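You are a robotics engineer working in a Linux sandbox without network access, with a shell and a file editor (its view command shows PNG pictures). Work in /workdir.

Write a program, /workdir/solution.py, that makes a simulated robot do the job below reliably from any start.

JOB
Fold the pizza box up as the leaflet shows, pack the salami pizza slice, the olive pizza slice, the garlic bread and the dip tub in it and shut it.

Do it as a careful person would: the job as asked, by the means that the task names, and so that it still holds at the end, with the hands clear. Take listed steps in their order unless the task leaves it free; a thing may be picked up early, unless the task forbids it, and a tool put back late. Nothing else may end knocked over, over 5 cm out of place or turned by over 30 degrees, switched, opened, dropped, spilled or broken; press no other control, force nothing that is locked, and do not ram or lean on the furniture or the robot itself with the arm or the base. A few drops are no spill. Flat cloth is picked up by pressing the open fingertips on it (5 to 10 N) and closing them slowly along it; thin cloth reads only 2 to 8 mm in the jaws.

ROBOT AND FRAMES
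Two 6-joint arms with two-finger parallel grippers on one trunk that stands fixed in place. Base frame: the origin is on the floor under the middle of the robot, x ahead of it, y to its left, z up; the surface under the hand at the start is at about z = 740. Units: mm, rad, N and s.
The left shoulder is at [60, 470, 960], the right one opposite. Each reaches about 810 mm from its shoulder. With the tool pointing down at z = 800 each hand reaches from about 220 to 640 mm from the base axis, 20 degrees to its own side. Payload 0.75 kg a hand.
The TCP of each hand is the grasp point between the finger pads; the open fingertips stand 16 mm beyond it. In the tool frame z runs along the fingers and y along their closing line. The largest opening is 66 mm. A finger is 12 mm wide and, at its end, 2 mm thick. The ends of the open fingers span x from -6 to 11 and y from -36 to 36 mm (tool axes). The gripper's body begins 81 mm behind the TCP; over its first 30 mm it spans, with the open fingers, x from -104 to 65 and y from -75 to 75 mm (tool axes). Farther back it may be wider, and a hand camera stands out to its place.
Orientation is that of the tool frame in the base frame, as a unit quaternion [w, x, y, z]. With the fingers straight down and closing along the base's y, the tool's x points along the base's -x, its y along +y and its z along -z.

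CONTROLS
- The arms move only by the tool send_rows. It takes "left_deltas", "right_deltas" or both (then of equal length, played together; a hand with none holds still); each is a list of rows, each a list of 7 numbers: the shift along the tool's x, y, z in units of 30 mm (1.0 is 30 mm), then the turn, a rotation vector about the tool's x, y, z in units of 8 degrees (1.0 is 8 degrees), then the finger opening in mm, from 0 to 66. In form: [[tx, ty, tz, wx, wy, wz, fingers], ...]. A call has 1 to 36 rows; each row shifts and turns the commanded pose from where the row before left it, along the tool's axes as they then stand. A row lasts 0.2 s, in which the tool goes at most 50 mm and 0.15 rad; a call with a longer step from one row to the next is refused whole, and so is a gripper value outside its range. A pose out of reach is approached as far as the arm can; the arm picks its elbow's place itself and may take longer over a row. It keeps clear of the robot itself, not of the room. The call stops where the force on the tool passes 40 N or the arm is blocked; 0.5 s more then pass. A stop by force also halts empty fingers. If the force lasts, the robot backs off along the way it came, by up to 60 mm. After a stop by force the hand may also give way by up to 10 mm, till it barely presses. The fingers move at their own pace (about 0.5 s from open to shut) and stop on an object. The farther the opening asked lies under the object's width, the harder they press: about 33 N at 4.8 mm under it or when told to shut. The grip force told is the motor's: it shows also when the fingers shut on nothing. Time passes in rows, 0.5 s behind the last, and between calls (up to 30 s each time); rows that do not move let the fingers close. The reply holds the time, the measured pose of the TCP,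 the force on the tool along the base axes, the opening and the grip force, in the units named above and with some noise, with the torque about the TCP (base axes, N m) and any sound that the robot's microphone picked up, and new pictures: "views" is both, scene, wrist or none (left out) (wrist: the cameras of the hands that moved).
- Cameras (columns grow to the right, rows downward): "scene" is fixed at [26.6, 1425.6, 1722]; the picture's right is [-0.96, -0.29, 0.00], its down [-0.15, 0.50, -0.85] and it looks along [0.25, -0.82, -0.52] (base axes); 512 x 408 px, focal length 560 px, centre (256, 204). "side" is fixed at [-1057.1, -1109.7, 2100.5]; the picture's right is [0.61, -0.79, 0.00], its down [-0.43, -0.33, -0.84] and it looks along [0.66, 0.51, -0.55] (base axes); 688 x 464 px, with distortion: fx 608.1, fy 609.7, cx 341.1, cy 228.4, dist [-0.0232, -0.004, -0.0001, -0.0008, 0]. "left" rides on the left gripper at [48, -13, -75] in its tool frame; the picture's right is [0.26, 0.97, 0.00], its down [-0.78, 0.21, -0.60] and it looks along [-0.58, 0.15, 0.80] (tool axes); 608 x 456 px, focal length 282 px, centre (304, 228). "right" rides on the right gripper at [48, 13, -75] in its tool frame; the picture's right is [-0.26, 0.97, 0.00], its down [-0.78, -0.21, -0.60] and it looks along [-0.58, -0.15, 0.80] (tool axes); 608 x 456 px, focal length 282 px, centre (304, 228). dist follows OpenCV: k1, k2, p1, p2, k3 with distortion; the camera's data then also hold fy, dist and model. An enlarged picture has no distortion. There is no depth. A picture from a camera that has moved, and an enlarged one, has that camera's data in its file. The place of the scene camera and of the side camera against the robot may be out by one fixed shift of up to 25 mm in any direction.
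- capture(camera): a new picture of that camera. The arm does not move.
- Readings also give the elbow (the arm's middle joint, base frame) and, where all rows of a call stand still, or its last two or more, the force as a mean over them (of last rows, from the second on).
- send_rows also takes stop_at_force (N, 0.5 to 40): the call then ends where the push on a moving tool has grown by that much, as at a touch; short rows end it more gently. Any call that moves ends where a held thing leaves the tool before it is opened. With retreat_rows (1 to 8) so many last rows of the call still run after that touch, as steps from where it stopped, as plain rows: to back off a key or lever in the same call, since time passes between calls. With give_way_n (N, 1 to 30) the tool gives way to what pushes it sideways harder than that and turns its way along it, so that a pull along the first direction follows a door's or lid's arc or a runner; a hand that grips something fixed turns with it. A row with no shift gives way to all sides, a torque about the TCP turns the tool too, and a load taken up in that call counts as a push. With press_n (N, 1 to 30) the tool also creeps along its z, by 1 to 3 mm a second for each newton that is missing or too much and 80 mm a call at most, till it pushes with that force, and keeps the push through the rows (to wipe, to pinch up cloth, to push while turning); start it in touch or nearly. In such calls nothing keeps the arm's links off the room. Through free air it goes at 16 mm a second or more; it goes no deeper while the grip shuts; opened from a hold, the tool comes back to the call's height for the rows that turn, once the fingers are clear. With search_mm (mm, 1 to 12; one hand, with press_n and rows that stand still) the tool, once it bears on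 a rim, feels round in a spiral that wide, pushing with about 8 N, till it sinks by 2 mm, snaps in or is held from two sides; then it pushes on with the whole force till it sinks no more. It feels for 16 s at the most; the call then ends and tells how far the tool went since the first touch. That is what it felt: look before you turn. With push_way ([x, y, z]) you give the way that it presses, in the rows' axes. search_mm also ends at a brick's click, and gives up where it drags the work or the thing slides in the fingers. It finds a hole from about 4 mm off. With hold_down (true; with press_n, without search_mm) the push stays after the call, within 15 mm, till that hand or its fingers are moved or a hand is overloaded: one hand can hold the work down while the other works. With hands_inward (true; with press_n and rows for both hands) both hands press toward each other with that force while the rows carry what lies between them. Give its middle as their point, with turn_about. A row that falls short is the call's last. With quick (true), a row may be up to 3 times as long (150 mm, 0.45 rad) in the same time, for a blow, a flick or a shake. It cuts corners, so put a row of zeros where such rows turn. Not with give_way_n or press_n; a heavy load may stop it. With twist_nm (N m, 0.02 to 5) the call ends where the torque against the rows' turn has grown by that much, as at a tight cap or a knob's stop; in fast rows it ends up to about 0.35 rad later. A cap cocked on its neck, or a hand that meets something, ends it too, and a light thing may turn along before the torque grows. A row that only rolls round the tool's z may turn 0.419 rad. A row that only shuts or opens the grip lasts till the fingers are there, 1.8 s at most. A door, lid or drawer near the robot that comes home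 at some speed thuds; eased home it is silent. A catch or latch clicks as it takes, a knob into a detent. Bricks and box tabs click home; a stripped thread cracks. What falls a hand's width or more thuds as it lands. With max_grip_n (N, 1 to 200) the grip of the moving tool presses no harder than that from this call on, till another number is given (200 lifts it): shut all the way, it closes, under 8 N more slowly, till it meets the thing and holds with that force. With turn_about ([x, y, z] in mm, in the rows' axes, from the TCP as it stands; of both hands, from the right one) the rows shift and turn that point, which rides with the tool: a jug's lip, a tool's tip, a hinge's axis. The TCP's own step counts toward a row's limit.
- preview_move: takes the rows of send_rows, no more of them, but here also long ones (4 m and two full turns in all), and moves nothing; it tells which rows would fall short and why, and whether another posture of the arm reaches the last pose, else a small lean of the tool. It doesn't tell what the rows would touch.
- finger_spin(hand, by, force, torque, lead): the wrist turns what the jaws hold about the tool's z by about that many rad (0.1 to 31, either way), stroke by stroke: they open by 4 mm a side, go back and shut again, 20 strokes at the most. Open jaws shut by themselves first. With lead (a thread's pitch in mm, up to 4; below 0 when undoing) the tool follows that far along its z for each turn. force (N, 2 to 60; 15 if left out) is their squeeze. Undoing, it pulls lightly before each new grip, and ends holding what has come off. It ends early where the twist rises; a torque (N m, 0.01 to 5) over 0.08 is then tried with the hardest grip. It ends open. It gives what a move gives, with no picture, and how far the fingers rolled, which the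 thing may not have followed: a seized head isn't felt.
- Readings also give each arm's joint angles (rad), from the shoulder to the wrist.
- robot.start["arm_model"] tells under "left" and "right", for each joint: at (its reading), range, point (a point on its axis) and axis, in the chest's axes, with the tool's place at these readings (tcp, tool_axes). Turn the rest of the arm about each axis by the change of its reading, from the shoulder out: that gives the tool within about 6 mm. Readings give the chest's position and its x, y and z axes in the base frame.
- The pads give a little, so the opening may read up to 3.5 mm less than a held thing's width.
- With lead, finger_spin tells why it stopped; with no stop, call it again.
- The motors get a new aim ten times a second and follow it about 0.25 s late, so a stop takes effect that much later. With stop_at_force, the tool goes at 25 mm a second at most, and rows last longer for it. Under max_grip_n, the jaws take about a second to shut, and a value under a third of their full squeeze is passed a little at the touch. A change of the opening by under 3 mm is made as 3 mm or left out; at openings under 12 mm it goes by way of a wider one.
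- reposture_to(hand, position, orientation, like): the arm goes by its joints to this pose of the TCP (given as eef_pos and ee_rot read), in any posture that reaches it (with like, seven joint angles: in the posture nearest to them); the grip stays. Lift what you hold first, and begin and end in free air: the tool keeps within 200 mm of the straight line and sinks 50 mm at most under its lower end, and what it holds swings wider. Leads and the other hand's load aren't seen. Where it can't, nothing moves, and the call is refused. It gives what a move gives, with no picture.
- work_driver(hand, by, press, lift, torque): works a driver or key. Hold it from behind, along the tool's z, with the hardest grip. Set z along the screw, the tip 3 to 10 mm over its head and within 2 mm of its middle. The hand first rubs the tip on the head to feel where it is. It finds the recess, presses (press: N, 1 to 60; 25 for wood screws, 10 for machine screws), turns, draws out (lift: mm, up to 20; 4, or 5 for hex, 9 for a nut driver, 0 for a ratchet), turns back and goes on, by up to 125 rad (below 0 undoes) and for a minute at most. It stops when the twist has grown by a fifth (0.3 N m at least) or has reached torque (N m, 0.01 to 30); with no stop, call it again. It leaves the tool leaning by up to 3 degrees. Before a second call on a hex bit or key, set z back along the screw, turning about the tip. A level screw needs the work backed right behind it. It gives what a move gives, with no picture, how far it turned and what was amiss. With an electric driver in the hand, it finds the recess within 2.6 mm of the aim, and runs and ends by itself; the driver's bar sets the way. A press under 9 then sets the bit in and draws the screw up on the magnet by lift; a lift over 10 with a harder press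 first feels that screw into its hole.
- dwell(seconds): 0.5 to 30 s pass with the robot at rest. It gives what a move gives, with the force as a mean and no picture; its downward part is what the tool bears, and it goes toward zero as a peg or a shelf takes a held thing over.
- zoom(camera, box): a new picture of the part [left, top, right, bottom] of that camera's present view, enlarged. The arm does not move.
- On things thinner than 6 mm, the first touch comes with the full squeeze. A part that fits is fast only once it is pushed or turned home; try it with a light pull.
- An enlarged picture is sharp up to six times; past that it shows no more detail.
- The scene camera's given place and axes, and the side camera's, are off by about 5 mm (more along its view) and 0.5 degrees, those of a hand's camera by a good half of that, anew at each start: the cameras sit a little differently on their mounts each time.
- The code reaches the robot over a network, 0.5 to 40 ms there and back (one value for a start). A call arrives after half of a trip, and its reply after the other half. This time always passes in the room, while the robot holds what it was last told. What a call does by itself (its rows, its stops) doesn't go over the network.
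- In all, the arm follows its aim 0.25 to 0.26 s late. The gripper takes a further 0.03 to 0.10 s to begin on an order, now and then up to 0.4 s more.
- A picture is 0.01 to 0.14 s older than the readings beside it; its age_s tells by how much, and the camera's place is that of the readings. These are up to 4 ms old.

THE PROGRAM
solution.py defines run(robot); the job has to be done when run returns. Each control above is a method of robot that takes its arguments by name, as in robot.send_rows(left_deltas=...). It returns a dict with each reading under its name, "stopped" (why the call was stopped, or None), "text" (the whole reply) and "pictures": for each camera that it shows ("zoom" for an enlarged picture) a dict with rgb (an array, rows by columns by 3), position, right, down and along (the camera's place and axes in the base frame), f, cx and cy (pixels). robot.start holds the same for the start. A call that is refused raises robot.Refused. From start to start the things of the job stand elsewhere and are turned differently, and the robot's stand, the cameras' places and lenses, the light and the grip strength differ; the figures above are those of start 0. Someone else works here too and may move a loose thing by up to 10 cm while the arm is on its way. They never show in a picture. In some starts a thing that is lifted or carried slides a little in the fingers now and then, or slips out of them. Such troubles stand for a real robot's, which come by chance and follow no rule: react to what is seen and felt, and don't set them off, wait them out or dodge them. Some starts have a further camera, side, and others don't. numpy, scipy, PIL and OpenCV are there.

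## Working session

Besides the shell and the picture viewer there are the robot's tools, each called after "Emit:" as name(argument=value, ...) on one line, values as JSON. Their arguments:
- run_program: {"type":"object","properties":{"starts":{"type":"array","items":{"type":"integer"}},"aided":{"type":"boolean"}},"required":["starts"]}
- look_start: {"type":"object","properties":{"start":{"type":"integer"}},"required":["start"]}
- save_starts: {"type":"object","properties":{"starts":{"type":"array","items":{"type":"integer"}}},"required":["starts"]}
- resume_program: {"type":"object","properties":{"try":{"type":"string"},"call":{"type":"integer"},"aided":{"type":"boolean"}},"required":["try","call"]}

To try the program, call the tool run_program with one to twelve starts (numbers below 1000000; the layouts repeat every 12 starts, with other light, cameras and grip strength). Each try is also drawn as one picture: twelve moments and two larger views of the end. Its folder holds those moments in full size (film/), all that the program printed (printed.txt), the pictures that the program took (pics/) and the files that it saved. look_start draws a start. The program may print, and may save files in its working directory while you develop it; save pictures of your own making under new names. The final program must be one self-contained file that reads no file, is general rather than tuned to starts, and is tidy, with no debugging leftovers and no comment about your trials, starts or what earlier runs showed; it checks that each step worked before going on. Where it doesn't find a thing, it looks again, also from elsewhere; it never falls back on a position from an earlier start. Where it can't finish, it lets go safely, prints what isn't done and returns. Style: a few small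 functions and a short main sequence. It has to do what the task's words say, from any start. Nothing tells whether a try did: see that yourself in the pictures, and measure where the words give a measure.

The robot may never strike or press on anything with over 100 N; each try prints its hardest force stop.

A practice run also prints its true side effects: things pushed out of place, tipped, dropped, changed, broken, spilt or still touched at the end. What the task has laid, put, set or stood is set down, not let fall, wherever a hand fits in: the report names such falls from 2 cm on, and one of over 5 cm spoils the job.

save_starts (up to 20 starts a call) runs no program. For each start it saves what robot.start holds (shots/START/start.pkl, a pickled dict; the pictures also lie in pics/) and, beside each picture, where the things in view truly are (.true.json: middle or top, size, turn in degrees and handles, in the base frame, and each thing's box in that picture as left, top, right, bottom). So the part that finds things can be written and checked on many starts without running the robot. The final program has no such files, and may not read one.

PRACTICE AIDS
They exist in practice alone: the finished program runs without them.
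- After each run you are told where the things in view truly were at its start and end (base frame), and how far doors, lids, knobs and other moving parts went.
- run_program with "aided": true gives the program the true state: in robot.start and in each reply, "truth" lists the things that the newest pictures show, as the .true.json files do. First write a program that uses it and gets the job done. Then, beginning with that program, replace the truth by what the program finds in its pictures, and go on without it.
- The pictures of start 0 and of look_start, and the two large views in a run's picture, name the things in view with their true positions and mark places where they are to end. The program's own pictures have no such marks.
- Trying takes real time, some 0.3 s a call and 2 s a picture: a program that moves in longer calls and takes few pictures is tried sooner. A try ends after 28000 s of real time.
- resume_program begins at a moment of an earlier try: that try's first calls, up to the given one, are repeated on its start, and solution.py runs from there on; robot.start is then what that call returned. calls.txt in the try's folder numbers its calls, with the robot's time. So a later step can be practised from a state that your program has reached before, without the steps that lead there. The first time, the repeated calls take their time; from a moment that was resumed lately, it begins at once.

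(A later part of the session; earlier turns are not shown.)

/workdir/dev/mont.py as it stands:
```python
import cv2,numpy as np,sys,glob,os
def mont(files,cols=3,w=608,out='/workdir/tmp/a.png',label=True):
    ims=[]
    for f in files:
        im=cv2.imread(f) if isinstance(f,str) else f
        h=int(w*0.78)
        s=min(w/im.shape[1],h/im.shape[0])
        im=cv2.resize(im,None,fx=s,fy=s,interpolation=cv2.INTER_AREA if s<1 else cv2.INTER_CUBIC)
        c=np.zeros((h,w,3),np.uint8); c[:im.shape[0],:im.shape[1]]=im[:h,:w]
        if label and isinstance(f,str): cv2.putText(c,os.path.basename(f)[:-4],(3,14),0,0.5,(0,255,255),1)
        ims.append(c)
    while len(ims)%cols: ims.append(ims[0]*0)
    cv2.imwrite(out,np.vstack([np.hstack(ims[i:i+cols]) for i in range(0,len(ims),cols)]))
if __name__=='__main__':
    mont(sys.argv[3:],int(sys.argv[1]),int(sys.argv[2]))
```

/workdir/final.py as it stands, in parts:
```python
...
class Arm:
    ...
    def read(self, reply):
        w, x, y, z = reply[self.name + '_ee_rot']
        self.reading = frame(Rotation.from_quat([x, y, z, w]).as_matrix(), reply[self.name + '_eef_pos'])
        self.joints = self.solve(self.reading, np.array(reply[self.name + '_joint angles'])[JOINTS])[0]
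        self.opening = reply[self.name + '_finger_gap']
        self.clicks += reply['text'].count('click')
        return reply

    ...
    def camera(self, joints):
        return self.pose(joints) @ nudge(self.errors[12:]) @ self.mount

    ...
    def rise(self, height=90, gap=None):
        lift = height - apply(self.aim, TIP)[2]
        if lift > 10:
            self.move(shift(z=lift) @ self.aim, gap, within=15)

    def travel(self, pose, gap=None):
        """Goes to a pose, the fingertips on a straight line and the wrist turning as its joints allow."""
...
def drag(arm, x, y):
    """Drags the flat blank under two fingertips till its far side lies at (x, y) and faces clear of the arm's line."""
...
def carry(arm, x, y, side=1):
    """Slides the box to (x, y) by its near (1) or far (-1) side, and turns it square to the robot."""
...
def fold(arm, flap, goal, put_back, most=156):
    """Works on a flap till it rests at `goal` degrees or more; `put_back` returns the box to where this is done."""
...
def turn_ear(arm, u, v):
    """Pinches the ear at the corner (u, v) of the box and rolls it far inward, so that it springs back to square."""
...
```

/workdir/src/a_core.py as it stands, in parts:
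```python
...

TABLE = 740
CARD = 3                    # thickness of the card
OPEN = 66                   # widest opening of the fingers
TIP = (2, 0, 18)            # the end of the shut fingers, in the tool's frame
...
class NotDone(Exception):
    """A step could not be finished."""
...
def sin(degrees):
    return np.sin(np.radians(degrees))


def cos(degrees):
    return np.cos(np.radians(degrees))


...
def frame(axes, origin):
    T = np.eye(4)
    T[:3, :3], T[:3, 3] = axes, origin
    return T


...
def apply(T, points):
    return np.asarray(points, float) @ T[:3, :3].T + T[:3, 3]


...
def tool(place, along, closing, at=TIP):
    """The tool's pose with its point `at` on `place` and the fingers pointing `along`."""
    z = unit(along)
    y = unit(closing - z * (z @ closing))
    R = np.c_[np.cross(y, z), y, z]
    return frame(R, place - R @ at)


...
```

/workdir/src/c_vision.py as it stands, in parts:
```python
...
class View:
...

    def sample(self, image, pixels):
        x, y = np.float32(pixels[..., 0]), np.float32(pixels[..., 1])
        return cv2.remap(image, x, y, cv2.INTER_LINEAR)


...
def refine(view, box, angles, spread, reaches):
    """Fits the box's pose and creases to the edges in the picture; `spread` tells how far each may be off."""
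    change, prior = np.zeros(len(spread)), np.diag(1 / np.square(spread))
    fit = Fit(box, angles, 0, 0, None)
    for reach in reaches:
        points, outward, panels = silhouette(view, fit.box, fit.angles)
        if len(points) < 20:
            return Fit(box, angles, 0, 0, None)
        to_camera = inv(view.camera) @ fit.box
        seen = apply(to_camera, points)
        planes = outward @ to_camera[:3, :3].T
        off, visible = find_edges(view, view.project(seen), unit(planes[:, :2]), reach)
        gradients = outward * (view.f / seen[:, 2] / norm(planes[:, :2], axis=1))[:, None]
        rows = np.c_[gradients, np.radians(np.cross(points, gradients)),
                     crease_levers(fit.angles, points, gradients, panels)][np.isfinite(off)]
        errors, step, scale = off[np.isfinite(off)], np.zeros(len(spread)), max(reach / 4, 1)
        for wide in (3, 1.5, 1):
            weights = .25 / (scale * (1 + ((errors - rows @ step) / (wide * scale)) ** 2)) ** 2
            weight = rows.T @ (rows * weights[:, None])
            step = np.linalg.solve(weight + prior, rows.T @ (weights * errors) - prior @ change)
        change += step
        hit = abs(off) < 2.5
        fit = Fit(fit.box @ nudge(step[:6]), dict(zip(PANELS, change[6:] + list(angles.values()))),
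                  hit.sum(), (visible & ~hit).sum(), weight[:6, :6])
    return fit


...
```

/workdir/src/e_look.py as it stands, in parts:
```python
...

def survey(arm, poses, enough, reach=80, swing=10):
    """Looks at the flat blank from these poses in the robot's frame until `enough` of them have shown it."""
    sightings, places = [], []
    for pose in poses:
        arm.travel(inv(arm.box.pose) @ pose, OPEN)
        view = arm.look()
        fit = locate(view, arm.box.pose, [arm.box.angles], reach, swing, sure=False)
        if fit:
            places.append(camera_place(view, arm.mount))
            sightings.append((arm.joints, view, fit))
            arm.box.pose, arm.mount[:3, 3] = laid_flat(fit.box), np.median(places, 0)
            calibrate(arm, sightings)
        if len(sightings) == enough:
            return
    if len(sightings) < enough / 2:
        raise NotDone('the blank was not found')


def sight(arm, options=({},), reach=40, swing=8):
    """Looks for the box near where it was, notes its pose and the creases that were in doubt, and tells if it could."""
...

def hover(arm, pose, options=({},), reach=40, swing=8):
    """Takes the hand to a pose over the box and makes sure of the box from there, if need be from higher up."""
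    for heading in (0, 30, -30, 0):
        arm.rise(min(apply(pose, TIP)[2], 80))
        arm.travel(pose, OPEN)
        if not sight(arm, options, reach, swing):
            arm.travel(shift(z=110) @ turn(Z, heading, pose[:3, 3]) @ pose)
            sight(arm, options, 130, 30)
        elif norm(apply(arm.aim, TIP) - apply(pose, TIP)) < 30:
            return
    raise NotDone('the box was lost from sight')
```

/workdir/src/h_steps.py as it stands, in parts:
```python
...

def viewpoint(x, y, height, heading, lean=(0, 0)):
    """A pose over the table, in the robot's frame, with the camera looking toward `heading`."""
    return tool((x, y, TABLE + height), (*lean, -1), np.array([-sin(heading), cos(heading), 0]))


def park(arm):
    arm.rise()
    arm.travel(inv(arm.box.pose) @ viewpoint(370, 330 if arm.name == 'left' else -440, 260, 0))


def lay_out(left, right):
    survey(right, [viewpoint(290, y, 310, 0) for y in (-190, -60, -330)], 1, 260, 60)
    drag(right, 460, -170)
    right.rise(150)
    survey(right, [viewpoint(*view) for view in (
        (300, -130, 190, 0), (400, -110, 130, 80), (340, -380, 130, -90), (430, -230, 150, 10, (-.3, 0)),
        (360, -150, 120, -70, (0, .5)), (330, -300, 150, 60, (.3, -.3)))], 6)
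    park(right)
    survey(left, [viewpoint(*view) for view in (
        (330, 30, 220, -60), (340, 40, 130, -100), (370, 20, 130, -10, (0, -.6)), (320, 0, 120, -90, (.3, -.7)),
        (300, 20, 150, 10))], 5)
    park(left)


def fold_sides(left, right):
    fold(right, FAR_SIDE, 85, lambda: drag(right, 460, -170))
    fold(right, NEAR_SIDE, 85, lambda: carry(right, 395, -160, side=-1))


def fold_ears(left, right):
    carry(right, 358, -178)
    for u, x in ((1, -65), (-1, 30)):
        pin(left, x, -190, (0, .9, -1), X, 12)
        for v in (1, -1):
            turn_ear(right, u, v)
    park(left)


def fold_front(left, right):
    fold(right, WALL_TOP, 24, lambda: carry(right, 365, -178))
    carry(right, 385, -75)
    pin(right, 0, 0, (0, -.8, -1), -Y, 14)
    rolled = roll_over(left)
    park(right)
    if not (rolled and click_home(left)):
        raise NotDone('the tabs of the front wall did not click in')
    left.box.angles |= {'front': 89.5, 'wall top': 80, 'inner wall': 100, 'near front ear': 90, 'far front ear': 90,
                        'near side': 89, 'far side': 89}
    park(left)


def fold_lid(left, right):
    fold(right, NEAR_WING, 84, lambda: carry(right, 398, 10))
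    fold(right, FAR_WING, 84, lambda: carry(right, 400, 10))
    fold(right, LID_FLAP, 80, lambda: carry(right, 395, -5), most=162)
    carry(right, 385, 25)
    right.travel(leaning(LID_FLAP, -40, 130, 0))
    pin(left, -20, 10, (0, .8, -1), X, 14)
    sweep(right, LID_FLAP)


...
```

```bash
cd /workdir; python3 - <<'E'
s=open('src/c_vision.py').read()
s=s.replace('''        hit = abs(off) < 2.5
''','''        hit = abs(off) < 2.5
        visible &= view.on_plane(seen, TABLE)[:, 0] > TABLE_EDGE
''')
s=s.replace('''    def sample(self''','''    def on_plane(self, rays, height):
        """Where rays that are given in the camera's frame meet a level plane, in the robot's frame."""
        rays = rays @ self.camera[:3, :3].T
        return self.camera[:3, 3] + rays * (height - self.camera[2, 3]) / np.minimum(rays[..., 2:], -1e-6)

    def sample(self''')
open('src/c_vision.py','w').write(s)
s=open('src/a_core.py').read()
s=s.replace("TABLE = 740\n","TABLE = 740\nTABLE_EDGE = 265            # nearer to the robot than this there may be no table\n")
open('src/a_core.py','w').write(s)
s=open('src/e_look.py').read()
a=s.index('def hover(')
s=s[:a]+'''def find_box(arm, options=({},)):
    """Looks for the box from high up, from one place after another."""
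    x, y = arm.box.pose[:2, 3]
    views = {'right': [(x - 90, y - 60, 260, 0), (x - 40, y - 160, 240, 50), (x - 90, y - 20, 200, -50)],
             'left': [(x - 30, max(y + 200, 40), 220, -90), (x - 80, max(y + 160, 40), 260, -40)]}
    for view in views[arm.name]:
        visit(arm, *view)
        if sight(arm, options, 130, 30):
            return
    raise NotDone('the box was lost from sight')


def hover(arm, pose, options=({},), reach=40, swing=8):
    """Takes the hand to a pose over the box and makes sure of the box from there, if need be from higher up."""
    for again in (False, True, True):
        arm.rise(min(apply(pose, TIP)[2], 80))
        arm.travel(pose, OPEN)
        if not sight(arm, options, reach, swing):
            if again:
                return
            find_box(arm, options)
        if norm(apply(arm.aim, TIP) - apply(pose, TIP)) < 30:
            return
    arm.travel(pose)
'''
s=s.replace('''def survey(arm, poses, enough, reach=80, swing=10):
    """Looks at the flat blank from these poses in the robot's frame until `enough` of them have shown it."""
    sightings, places = [], []
    for pose in poses:
        arm.travel(inv(arm.box.pose) @ pose, OPEN)
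''','''def visit(arm, x, y, height, heading, lean=(0, 0)):
    """Takes the open hand to a place over the table, in the robot's frame, with its camera facing `heading`."""
    pose = tool((x, y, TABLE + height), (*lean, -1), np.array([-sin(heading), cos(heading), 0]))
    arm.rise(min(height, 110))
    arm.travel(inv(arm.box.pose) @ pose, OPEN)


def survey(arm, views, enough, reach=80, swing=10):
    """Visits places to look at the flat blank from, till `enough` of them have shown it."""
    sightings, places = [], []
    for place in views:
        visit(arm, *place)
''')
open('src/e_look.py','w').write(s)
s=open('src/h_steps.py').read()
a=s.index('def viewpoint('); b=s.index('def fold_front(')
s=s[:a]+'''def park(arm):
    visit(arm, 370, 330 if arm.name == 'left' else -440, 260, 0)


def lay_out(left, right):
    survey(right, [(290, y, 310, 0) for y in (-190, -60, -330)], 1, 260, 60)
    drag(right, 465, -170)
    survey(right, [(300, -130, 190, 0), (400, -110, 130, 80), (380, -380, 140, -80), (430, -230, 150, 10, (-.3, 0)),
                   (380, -150, 120, -70, (0, .5)), (330, -300, 150, 60, (.3, -.3))], 6)
    park(right)
    survey(left, [(330, 30, 220, -60), (340, 40, 130, -100), (370, 20, 130, -10, (0, -.6)),
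                  (340, 0, 120, -90, (.2, -.6)), (300, -10, 170, -10)], 5)
    park(left)


def fold_sides(left, right):
    fold(right, FAR_SIDE, 85, lambda: drag(right, 465, -170))
    fold(right, NEAR_SIDE, 85, lambda: carry(right, 406, -160, side=-1))


def fold_ears(left, right):
    for u, place, x in ((1, (398, -160), -50), (-1, (362, -180), 30)):
        carry(right, *place)
        pin(left, x, -190, (0, .9, -1), X, 12)
        for v in (1, -1):
            turn_ear(right, u, v)
        left.rise(120)
    park(left)


'''+s[b:]
s=s.replace("carry(right, 398, 10)","carry(right, 402, 10)")
open('src/h_steps.py','w').write(s)
E
python3 dev/dbg.py 070_start0 all >/dev/null
```

```text
(no output)
```

Emit:
resume_program(try="069_start0", call=357, aided=true)

```text
start 0: the program ran to its end; ended at 1109 s after 405 calls; force stops 0; side effects: none; picture: runs/071_start0/film.png
truly, at the start (base frame, mm): pizza box middle [426.0, -43.0, 741.0], turned -160.0 degrees; salami pizza slice middle [577.0, 375.0, 762.0], turned -150.0 degrees; pizza box inside top [427.0, -45.0, 743.0], turned -160.0 degrees; olive pizza slice middle [501.0, 317.0, 762.0], turned 25.0 degrees; garlic bread middle [415.0, 284.0, 761.0], turned 123.0 degrees; dip tub middle [346.0, 249.0, 763.0], turned 117.0 degrees; pizza board middle [472.0, 312.0, 746.0], turned 117.0 degrees; pizza box inner wall middle [364.0, 126.0, 741.0], turned to 0.0 degrees (shut 90.0, open 0.0); pizza box right front ear middle [269.0, 35.0, 741.0], turned to -0.0 degrees (shut 90.0, open 0.0); pizza box right side middle [313.0, -85.0, 741.0], turned to 0.0 degrees (shut 90.0, open 0.0); pizza box wall top middle [373.0, 100.0, 741.0], turned to 0.0 degrees (shut 90.0, open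 0.0); pizza box front wall middle [383.0, 75.0, 741.0], turned to -0.0 degrees (shut 90.0, open 0.0); pizza box left front ear middle [495.0, 118.0, 741.0], turned to -0.0 degrees (shut 90.0, open 0.0); pizza box right back ear middle [357.0, -203.0, 741.0], turned to 0.0 degrees (shut 90.0, open 0.0); pizza box back wall middle [470.0, -162.0, 741.0], turned to -0.0 degrees (shut 90.0, open 0.0); pizza box left side middle [540.0, -2.0, 741.0], turned to 0.0 degrees (shut 90.0, open 0.0)
truly, at the end (base frame, mm): pizza box middle [351.0, -184.0, 742.0], turned -179.0 degrees; salami pizza slice middle [577.0, 375.0, 762.0], turned -150.0 degrees; pizza box inside top [351.0, -186.0, 743.0], turned -179.0 degrees; olive pizza slice middle [501.0, 317.0, 762.0], turned 25.0 degrees; garlic bread middle [415.0, 284.0, 761.0], turned 123.0 degrees; dip tub middle [346.0, 249.0, 763.0], turned 117.0 degrees; pizza box inner wall middle [349.0, -4.0, 742.0], turned to 0.2 degrees (shut 90.0, open 0.0); pizza box wall top middle [349.0, -31.0, 742.0], turned to 0.9 degrees (shut 90.0, open 0.0); pizza box front wall middle [349.0, -59.0, 742.0], turned to -0.0 degrees (shut 90.0, open 0.0); pizza box left front ear middle [420.0, -83.0, 769.0], turned to 84.9 degrees (shut 90.0, open 0.0); pizza box right front ear middle [281.0, -84.0, 767.0], turned to 84.8 degrees (shut 90.0, open 0.0); pizza box left side middle [450.0, -183.0, 766.0], turned to 83.8 degrees (shut 90.0, open 0.0); pizza box right side middle [253.0, -185.0, 766.0], turned to 86.1 degrees (shut 90.0, open 0.0); pizza box left back ear middle [424.0, -284.0, 768.0], turned to 84.8 degrees (shut 90.0, open 0.0); pizza box right back ear middle [281.0, -286.0, 767.0], turned to 83.7 degrees (shut 90.0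, open 0.0); pizza board middle [472.0, 312.0, 746.0], turned 117.0 degrees
truly, parts that move: pizza box inner wall turns from 90 (shut) to 0 (open) degrees: 0 at the start, 0 to 1.8 on the way, 0.2 at the end; pizza box right front ear turns from 90 (shut) to 0 (open) degrees: -0 at the start, -8.2 to 148 on the way, 84.8 at the end; pizza box right side turns from 90 (shut) to 0 (open) degrees: 0 at the start, 0 to 90.9 on the way, 86.1 at the end; pizza box wall top turns from 90 (shut) to 0 (open) degrees: 0 at the start, -0.1 to 1 on the way, 0.9 at the end; pizza box front wall turns from 90 (shut) to 0 (open) degrees: -0 at the start, -3.2 to 1.2 on the way, -0 at the end; pizza box left front ear turns from 90 (shut) to 0 (open) degrees: -0 at the start, -7.5 to 148.1 on the way, 84.9 at the end; pizza box right back ear turns from 90 (shut) to 0 (open) degrees: 0 at the start, -10.6 to 146 on the way, 83.7 at the end; pizza box back wall turns from 90 (shut) to 0 (open) degrees: -0 at the start, -1.7 to 0.7 on the way, -0 at the end
[e0,1,0 h71-3] [e-0,-2,-1 h118-1] [nbe=-10/-8 e0,-2,0 h96-28] 
turn_ear@381  (388,-150,180) -7 84 -8 -8 [nfe=-7/-7 e-0,0,1 h85-2] 
turn_ear@391  (389,-150,180) 85 84 -7 -8 [e1,1,0 h110-9] [e0,-2,-1 h98-0] [fbe=-8/-8 e1,-2,-1 h132-4] 
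turn_ear@415  (349,-174,181) 85 84 -7 85 [ffe=-4/-7 e-4,2,1 h303-49] 
turn_ear@427  (350,-175,181) 85 84 86 85 
== s2 @429 (349,-173,181) nfe=85 ns=86 ffe=85 nbe=84 fs=84 fbe=85
[wt=-1/-0 e-1,-1,-0 h77-0] 
we <1 g61/0 t-6.0 -3,3.3 o-3.1><1 g60/0 t13.5 -2,0.2 o14.3><1 g60/0 t25.8 -2,0.7 o26.7>[wt=1/1 e-1,-0,-0 h71-0] 
we <1 g61/2 t-2.7 -4,-0.0 o-2.9><1 g60/0 t13.4 -4,0.1 o13.9><1 g59/0 t25.5 -4,0.6 o26.1>[wt=2/1 e-1,0,-0 h75-0] 
we <1 g62/3 t-2.6 -5,-0.3 o-3.0><1 g60/0 t13.3 -5,0.0 o14.0><1 g60/0 t25.4 -4,0.5 o26.1>[wt=1/1 e-1,-0,-0 h71-14] 
we <1 g61/0 t-3.2 0,0.3 o-3.1><1 g61/0 t13.6 1,0.2 o14.5><1 g60/0 t25.6 1,0.5 o26.6>[wt=2/1 e-1,0,-0 h67-0] [e1,1,0 h82-0] [e-2,-0,-0 h79-0] 
we <1 g60/2 t-2.8 -3,-0.1 o-3.0><1 g60/0 t14.1 -2,0.1 o14.8><1 g60/0 t26.0 -2,0.6 o26.8>[wt=1/1 e-1,-0,-0 h72-0] 
we <1 g60/2 t-2.9 -6,-0.1 o-3.2><1 g60/0 t13.4 -6,-0.1 o13.8><1 g60/0 t25.6 -6,0.2 o26.3>[wt=3/1 e-1,0,-0 h74-0] 
we <1 g60/0 t-6.2 -3,3.7 o-2.9><1 g60/0 t13.5 -2,0.2 o14.3><1 g60/0 t25.5 -2,0.4 o26.2>[wt=1/1 e-2,-1,-0 h70-7] 
we <1 g60/3 t-2.7 -6,-0.3 o-3.1><1 g60/0 t13.6 -6,0.0 o14.2><1 g60/0 t25.4 -6,0.4 o26.2>[wt=1/1 e-1,0,-0 h72-0] 
we <1 g60/3 t-2.8 -6,-0.1 o-3.0><1 g60/0 t13.4 -6,0.0 o14.0><1 g60/0 t25.4 -5,0.7 o26.3>[wt=3/1 e-0,0,-0 h75-0] 
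we <1 g60/0 t-3.7 -2,0.8 o-3.1><1 g60/0 t13.7 -1,0.2 o14.5><1 g60/0 t25.6 -1,0.5 o26.5>[wt=1/1 e-1,-0,-0 h70-2] [e1,-0,0 h87-0] [e-2,-0,-0 h80-0] 
we <1 g61/4 t-2.7 -6,-0.3 o-3.2><1 g59/0 t13.4 -6,0.0 o13.7><1 g58/0 t25.3 -5,0.5 o25.5>[wt=2/1 e-2,0,-0 h72-0] 
we <1 g61/0 t-2.9 -3,0.1 o-3.0><1 g61/0 t13.7 -2,0.0 o14.4><1 g60/0 t25.3 -2,0.6 o26.3>
NOT DONE: the wall top does not stay up

== fail @762 (351,-184,181) nfe=85 ns=86 ffe=85 nbe=84 fs=84 fbe=85
569s
```

```bash
cd /workdir; ls; ls src dev; wc -l src/*
```

```text
dev
final.py
pics
runs
shots
solution.py
src
start0
tmp
dev:
__pycache__
an1.py
an2.py
an3.py
an4.py
arms.py
base0.py
build.py
coll.py
dbg.py
exp.py
harness.py
kin.py
model.py
mont.py
proxy.py
steps.py
top.py

src:
a_core.py
b_model.py
c_vision.py
d_arm.py
e_look.py
f_fold.py
h_steps.py
  101 src/a_core.py
   66 src/b_model.py
  158 src/c_vision.py
  152 src/d_arm.py
  100 src/e_look.py
  267 src/f_fold.py
   75 src/h_steps.py
  919 total
```

```bash
cd /workdir; cat src/a_core.py src/b_model.py src/c_vision.py
```

```text
"""Folds the pizza box as the leaflet shows, packs the four foods in it and shuts it.

Lengths are in mm and angles in degrees, except for the joints (rad).  The box's frame has its origin under the
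middle of its floor, x toward the robot ("near"), y toward the lid ("back") and z up.
"""
from collections import namedtuple
from itertools import product
from types import SimpleNamespace

import cv2
import numpy as np
from numpy.linalg import inv, norm
from scipy.optimize import least_squares
from scipy.spatial.transform import Rotation

TABLE = 740
TABLE_EDGE = 265            # nearer to the robot than this there may be no table
CARD = 3                    # thickness of the card
OPEN = 66                   # widest opening of the fingers
TIP = (2, 0, 18)            # the end of the shut fingers, in the tool's frame
X, Y, Z = np.eye(3)


class NotDone(Exception):
    """A step could not be finished."""


# ---------------------------------------------------------------- frames

def sin(degrees):
    return np.sin(np.radians(degrees))


def cos(degrees):
    return np.cos(np.radians(degrees))


def unit(v):
    return np.asarray(v, float) / norm(v, axis=-1, keepdims=True)


def rotation(vector):
    return Rotation.from_rotvec(vector, degrees=True).as_matrix()


def rotation_vector(T):
    return Rotation.from_matrix(T[:3, :3]).as_rotvec(degrees=True)


def frame(axes, origin):
    T = np.eye(4)
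    T[:3, :3], T[:3, 3] = axes, origin
    return T


def shift(x=0, y=0, z=0):
    return frame(np.eye(3), (x, y, z))


def turn(axis, degrees, point=(0, 0, 0)):
    R = rotation(unit(axis) * degrees)
    return frame(R, point - R @ point)


def nudge(d):
    """The frame of a shift and a rotation vector, given as six numbers."""
    return frame(rotation(d[3:]), d[:3])


def six(T):
    return np.r_[T[:3, 3], rotation_vector(T)]


def apply(T, points):
    return np.asarray(points, float) @ T[:3, :3].T + T[:3, 3]


def on_table(x, y, yaw=180):
    return shift(x, y, TABLE) @ turn(Z, yaw)


def tool(place, along, closing, at=TIP):
    """The tool's pose with its point `at` on `place` and the fingers pointing `along`."""
    z = unit(along)
    y = unit(closing - z * (z @ closing))
    R = np.c_[np.cross(y, z), y, z]
    return frame(R, place - R @ at)


def between(A, B, step=20, degrees=6):
    """Poses that take the fingertips straight from A to B."""
    a, b, spin = apply(A, TIP), apply(B, TIP), rotation_vector(inv(A) @ B)
    n = int(max(norm(b - a) / step, norm(spin) / degrees)) + 1
    turned = [(t, A[:3, :3] @ rotation(spin * t)) for t in ramp(0, 1, n)]
    return [frame(R, a + t * (b - a) - R @ TIP) for t, R in turned]


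def ramp(start, end, n):
    return np.linspace(start, end, n + 1)[1:]


# ---------------------------------------------------------------- the shape of the box

def mirrored(half):
    return [(-x, y) for x, y in half[::-1]]


def make_panels():
    """For each panel of the flat blank: the panel it hangs on, a point and the axis of its crease, and its outline."""
    halves = {'floor': (None, (0, 0), X, [(96.5, -101.7), (96.5, 101.7)]),
              'front': ('floor', (0, -101.7), -X, [(98.2, -151.1), (98.2, -101.7)]),
              'wall top': ('front', (0, -149.6), -X, [(94.2, -156.4), (94.2, -151.1)]),
              'inner wall': ('wall top', (0, -156.4), -X,
                             [(36, -204), (38, -207.2), (68, -207.2), (70, -204), (90.8, -204), (94, -156.4)]),
              'back': ('floor', (0, 101.7), X, [(96.8, 101.7), (96.8, 151.3)]),
              'lid': ('back', (0, 149.8), X, [(93.3, 151.3), (93.3, 344.5)]),
              'lid flap': ('lid', (0, 343), X, [(87.8, 344.5), (76, 383.5)])}
    panels = {name: (*hinge, half + mirrored(half)) for name, (*hinge, half) in halves.items()}
    side = [(96.5, -99.7), (144.8, -99.7), (144.8, 99.7), (96.5, 99.7)]
    front_ear = [(100.5, -159.5), (132.8, -159.5), (142.8, -139.5), (142.8, -99.7), (100.5, -99.7)]
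    back_ear = [(100.5, 99.7), (142.8, 99.7), (142.8, 135), (132.8, 153.7), (100.5, 153.7)]
    wing = [(93.3, 156), (102, 159), (111.8, 166), (122, 181), (132.4, 200), (132.4, 321.7), (93.3, 337)]
    for s, end, place in ((1, 'near', list), (-1, 'far', mirrored)):
        panels[end + ' side'] = ('floor', (s * 96.5, 0), -s * Y, place(side))
        panels[end + ' front ear'] = (end + ' side', (0, -98.2), -X, place(front_ear))
        panels[end + ' back ear'] = (end + ' side', (0, 98.2), X, place(back_ear))
        panels[end + ' wing'] = ('lid', (s * 91.7, 0), -s * Y, place(wing))
    return panels


def make_rims():
    """Points along the edges of both faces of each panel: place, direction and the panel's number."""
    rims = []
    for k, (*_, outline) in enumerate(PANELS.values()):
        for a, b in zip(np.array(outline), np.roll(outline, -1, 0)):
            n = int(norm(b - a) / 5)
            rims += [(*(a + (b - a) * (i + .5) / n), z, *unit(b - a), 0, k) for i in range(n) for z in (0, CARD)]
    rims = np.array(rims)
    return rims[:, :3], rims[:, 3:6], rims[:, 6].astype(int)


def make_sheet():
    """A map of the flat blank, two cells to the mm: bit k is set where panel k lies."""
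    sheet = np.zeros((1600, 1600), np.int32)
    for k, (*_, outline) in enumerate(PANELS.values()):
        sheet |= cv2.fillPoly(np.zeros_like(sheet), [np.int32(np.array(outline) * 2 + 800.5)], 1 << k)
    return sheet


def panel_frames(angles):
    """Where each panel of the flat blank has gone when the creases are bent by these angles."""
    frames = {None: np.eye(4)}
    for name, (parent, point, axis, _) in PANELS.items():
        frames[name] = frames[parent] @ turn(axis, angles[name], (*point, CARD / 2))
    return {name: frames[name] for name in PANELS}


def hangs_on(name):
    return [] if name is None else [name] + hangs_on(PANELS[name][0])


PANELS = make_panels()
RIM_POINTS, RIM_DIRECTIONS, RIM_PANELS = make_rims()
SHEET = make_sheet()
MOVED_BY = np.array([[crease in hangs_on(name) for crease in PANELS] for name in PANELS])


# ---------------------------------------------------------------- seeing the box

Fit = namedtuple('Fit', 'box angles hits misses weight')


def camera_frame(picture):
    axes = np.c_[picture['right'], picture['down'], picture['along']]
    return frame(Rotation.from_matrix(axes).as_matrix(), picture['position'])


class View:
    """A hand camera's picture, sorted into card (1), table (-1) and anything else (0)."""

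    def __init__(self, picture, camera):
        self.camera, self.f = camera, picture['f']
        self.centre = np.array([picture['cx'], picture['cy']]) - .5
        rgb = cv2.GaussianBlur(picture['rgb'].astype('f4'), (0, 0), .7) + 6
        self.rgb = rgb / np.median(rgb[rgb[..., 2] >= .85 * np.percentile(rgb[..., 2], 97)], 0)
        self.warmth = np.log(self.rgb[..., 0] / self.rgb[..., 2])
        bright = self.rgb.max(2)
        self.kind = ((self.warmth > .24) & (bright > .24)).astype('f4') - ((self.warmth < .19) & (bright > .45))

    def project(self, points):
        """Pixels of points that are given in the camera's frame."""
        return self.centre + self.f * points[..., :2] / np.maximum(points[..., 2:], 1)

    def on_plane(self, rays, height):
        """Where rays that are given in the camera's frame meet a level plane, in the robot's frame."""
        rays = rays @ self.camera[:3, :3].T
        return self.camera[:3, 3] + rays * (height - self.camera[2, 3]) / np.minimum(rays[..., 2:], -1e-6)

    def sample(self, image, pixels):
        x, y = np.float32(pixels[..., 0]), np.float32(pixels[..., 1])
        return cv2.remap(image, x, y, cv2.INTER_LINEAR)


def meets_card(frames, eye, targets):
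    """Which rays from the eye through the targets meet a panel."""
    hit = np.zeros(len(targets), bool)
    for k, back in enumerate(inv(frames)):
        start, rays = apply(back, eye), (targets - eye) @ back[:3, :3].T
        for face in (0, CARD):
            t = (face - start[2]) / (rays[:, 2] + 1e-9)
            x, y = np.clip((start[:2] + t[:, None] * rays[:, :2]) * 2 + 800.5, 0, 1599).astype(int).T
            hit |= (t > 0) & (SHEET[y, x] >> k & 1 > 0)
    return hit


def silhouette(view, box, angles):
    """Points of the box's outline as the camera would see it, the outward way at each, and their panels."""
    frames = np.array(list(panel_frames(angles).values()))
    eye = inv(box) @ view.camera
    points = np.einsum('nij,nj->ni', frames[RIM_PANELS, :3, :3], RIM_POINTS) + frames[RIM_PANELS, :3, 3]
    along = np.einsum('nij,nj->ni', frames[RIM_PANELS, :3, :3], RIM_DIRECTIONS)
    rays = points - eye[:3, 3]
    across = unit(np.cross(rays, along))
    pixel = across * norm(rays, axis=1, keepdims=True) / view.f
    hit = {k: meets_card(frames, eye[:3, 3], points + k * pixel) for k in (-5, -1, 1, 5)}
    side = np.int8(hit[-1] & hit[-5] & ~hit[1] & ~hit[5]) - np.int8(hit[1] & hit[5] & ~hit[-1] & ~hit[-5])
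    keep = (side != 0) & (rays @ eye[:3, 2] > 40)
    return points[keep], (across * side[:, None])[keep], RIM_PANELS[keep]


def search(view, box, angles, reach, swing, step):
    """The score and pose of the best place for the box within `reach` mm and `swing` degrees of the guess."""
    points, outward, _ = silhouette(view, box, angles)
    if len(points) < 20:
        return -np.inf, box
    steps = np.arange(-(reach // step), reach // step + 1) * step
    shifts = np.array([(x, y, 0) for x in steps for y in steps])
    to_camera, best = inv(view.camera) @ box, []
    for yaw in np.linspace(-swing, swing, int(swing * 3 / step) * 2 + 1):
        kinds = []
        for side in (-1, 1):
            seen = apply(to_camera @ turn(Z, yaw), points[::2] + side * step * outward[::2])
            kinds.append(view.sample(view.kind, view.project(seen + (shifts @ to_camera[:3, :3].T)[:, None])))
        scores = np.minimum(kinds[0], -kinds[1]).sum(1) - .02 * norm(shifts, axis=1)
        best.append((scores.max(), box @ shift(*shifts[scores.argmax()]) @ turn(Z, yaw)))
    return max(best, key=lambda found: found[0])


def find_edges(view, pixels, normals, reach):
    """How far along each normal the card gives way to the table (nan: nowhere), and whether that place is in view."""
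    offsets = np.arange(-reach - 3, reach + 4)
    lines = pixels[:, None] + normals[:, None] * offsets[:, None]
    kind, blue = view.sample(view.kind, lines), view.sample(view.rgb[..., 2], lines)
    rise = (blue[:, 4:-2] - blue[:, 2:-4]) / (blue[:, 6:] + .05)
    rise *= (kind[:, :-6] > .3) & (kind[:, 6:] < -.3)
    k = np.clip((rise * np.exp(-(offsets[3:-3] / reach) ** 2)).argmax(1), 1, 2 * reach - 1)
    before, top, after = (rise[np.arange(len(k)), k + i] for i in (-1, 0, 1))
    found = k - reach + np.clip(.5 * (before - after) / np.minimum(before - 2 * top + after, -1e-6), -.5, .5)
    return np.where(top > .06, found, np.nan), (abs(kind[:, [reach - 2, reach + 8]]) > .5).all(1)


def crease_levers(angles, points, gradients, panels):
    """How each measured edge moves for a degree at each crease."""
    columns = []
    for T, (_, point, axis, _) in zip(panel_frames(angles).values(), PANELS.values()):
        columns.append(np.cross(points - apply(T, (*point, CARD / 2)), gradients) @ (T[:3, :3] @ axis))
    return np.radians(np.transpose(columns)) * MOVED_BY[panels]


def refine(view, box, angles, spread, reaches):
    """Fits the box's pose and creases to the edges in the picture; `spread` tells how far each may be off."""
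    change, prior = np.zeros(len(spread)), np.diag(1 / np.square(spread))
    fit = Fit(box, angles, 0, 0, None)
    for reach in reaches:
        points, outward, panels = silhouette(view, fit.box, fit.angles)
        if len(points) < 20:
            return Fit(box, angles, 0, 0, None)
        to_camera = inv(view.camera) @ fit.box
        seen = apply(to_camera, points)
        planes = outward @ to_camera[:3, :3].T
        off, visible = find_edges(view, view.project(seen), unit(planes[:, :2]), reach)
        gradients = outward * (view.f / seen[:, 2] / norm(planes[:, :2], axis=1))[:, None]
        rows = np.c_[gradients, np.radians(np.cross(points, gradients)),
                     crease_levers(fit.angles, points, gradients, panels)][np.isfinite(off)]
        errors, step, scale = off[np.isfinite(off)], np.zeros(len(spread)), max(reach / 4, 1)
        for wide in (3, 1.5, 1):
            weights = .25 / (scale * (1 + ((errors - rows @ step) / (wide * scale)) ** 2)) ** 2
            weight = rows.T @ (rows * weights[:, None])
            step = np.linalg.solve(weight + prior, rows.T @ (weights * errors) - prior @ change)
        change += step
        hit = abs(off) < 2.5
        visible &= view.on_plane(seen, TABLE)[:, 0] > TABLE_EDGE
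        fit = Fit(fit.box @ nudge(step[:6]), dict(zip(PANELS, change[6:] + list(angles.values()))),
                  hit.sum(), (visible & ~hit).sum(), weight[:6, :6])
    return fit


def overlap(view, box, angles):
    """By how many pixels the card outweighs the table within the box's outline."""
    covered = np.zeros(view.kind.shape, np.uint8)
    for k, T in enumerate(panel_frames(angles).values()):
        pixels = view.project(apply(inv(view.camera) @ box @ T, RIM_POINTS[RIM_PANELS == k]))
        for face in (pixels[::2], pixels[1::2]):
            cv2.fillPoly(covered, [np.int32(np.clip(face, -3e3, 3e3) * 16)], 1, shift=4)
    return view.kind[covered > 0].sum()


def locate(view, box, options, reach=40, swing=8, sure=True):
    """The box near the guess, with its creases near one of the `options`, or None if the picture doesn't show it.

    With `sure` the camera's pose is trusted, so that the box is known to lie flat at the table's height.
    """
    step = 10 if sure else 20
    spread = [15, 15, *((1.2, .25, .25) if sure else (20, 4, 4)), 5]
    for name, (parent, *_) in PANELS.items():
        loose = 4 if name.endswith(' ear') and options[0][parent] > 70 else 1.5 if options[0][name] else .1
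        spread.append(20 if np.ptp([o[name] for o in options]) else loose)
    found = sorted(((*search(view, box, o, reach, swing, step), o) for o in options), key=lambda f: -f[0])
    starts = [(B, o) for _, B, o in found[:4]] + [(box, o) for *_, o in found[:2]]
    reaches = (24, 16, 10, 6, 4, 4) if sure else (40, 32, 24, 16, 10, 6, 4, 4)
    fits = [refine(view, B, o, spread, reaches) for B, o in starts]
    fits = [fit for fit in fits if fit.hits >= 40 and fit.misses < .35 * fit.hits]
    return max(fits, key=lambda fit: overlap(view, fit.box, fit.angles), default=None)
```

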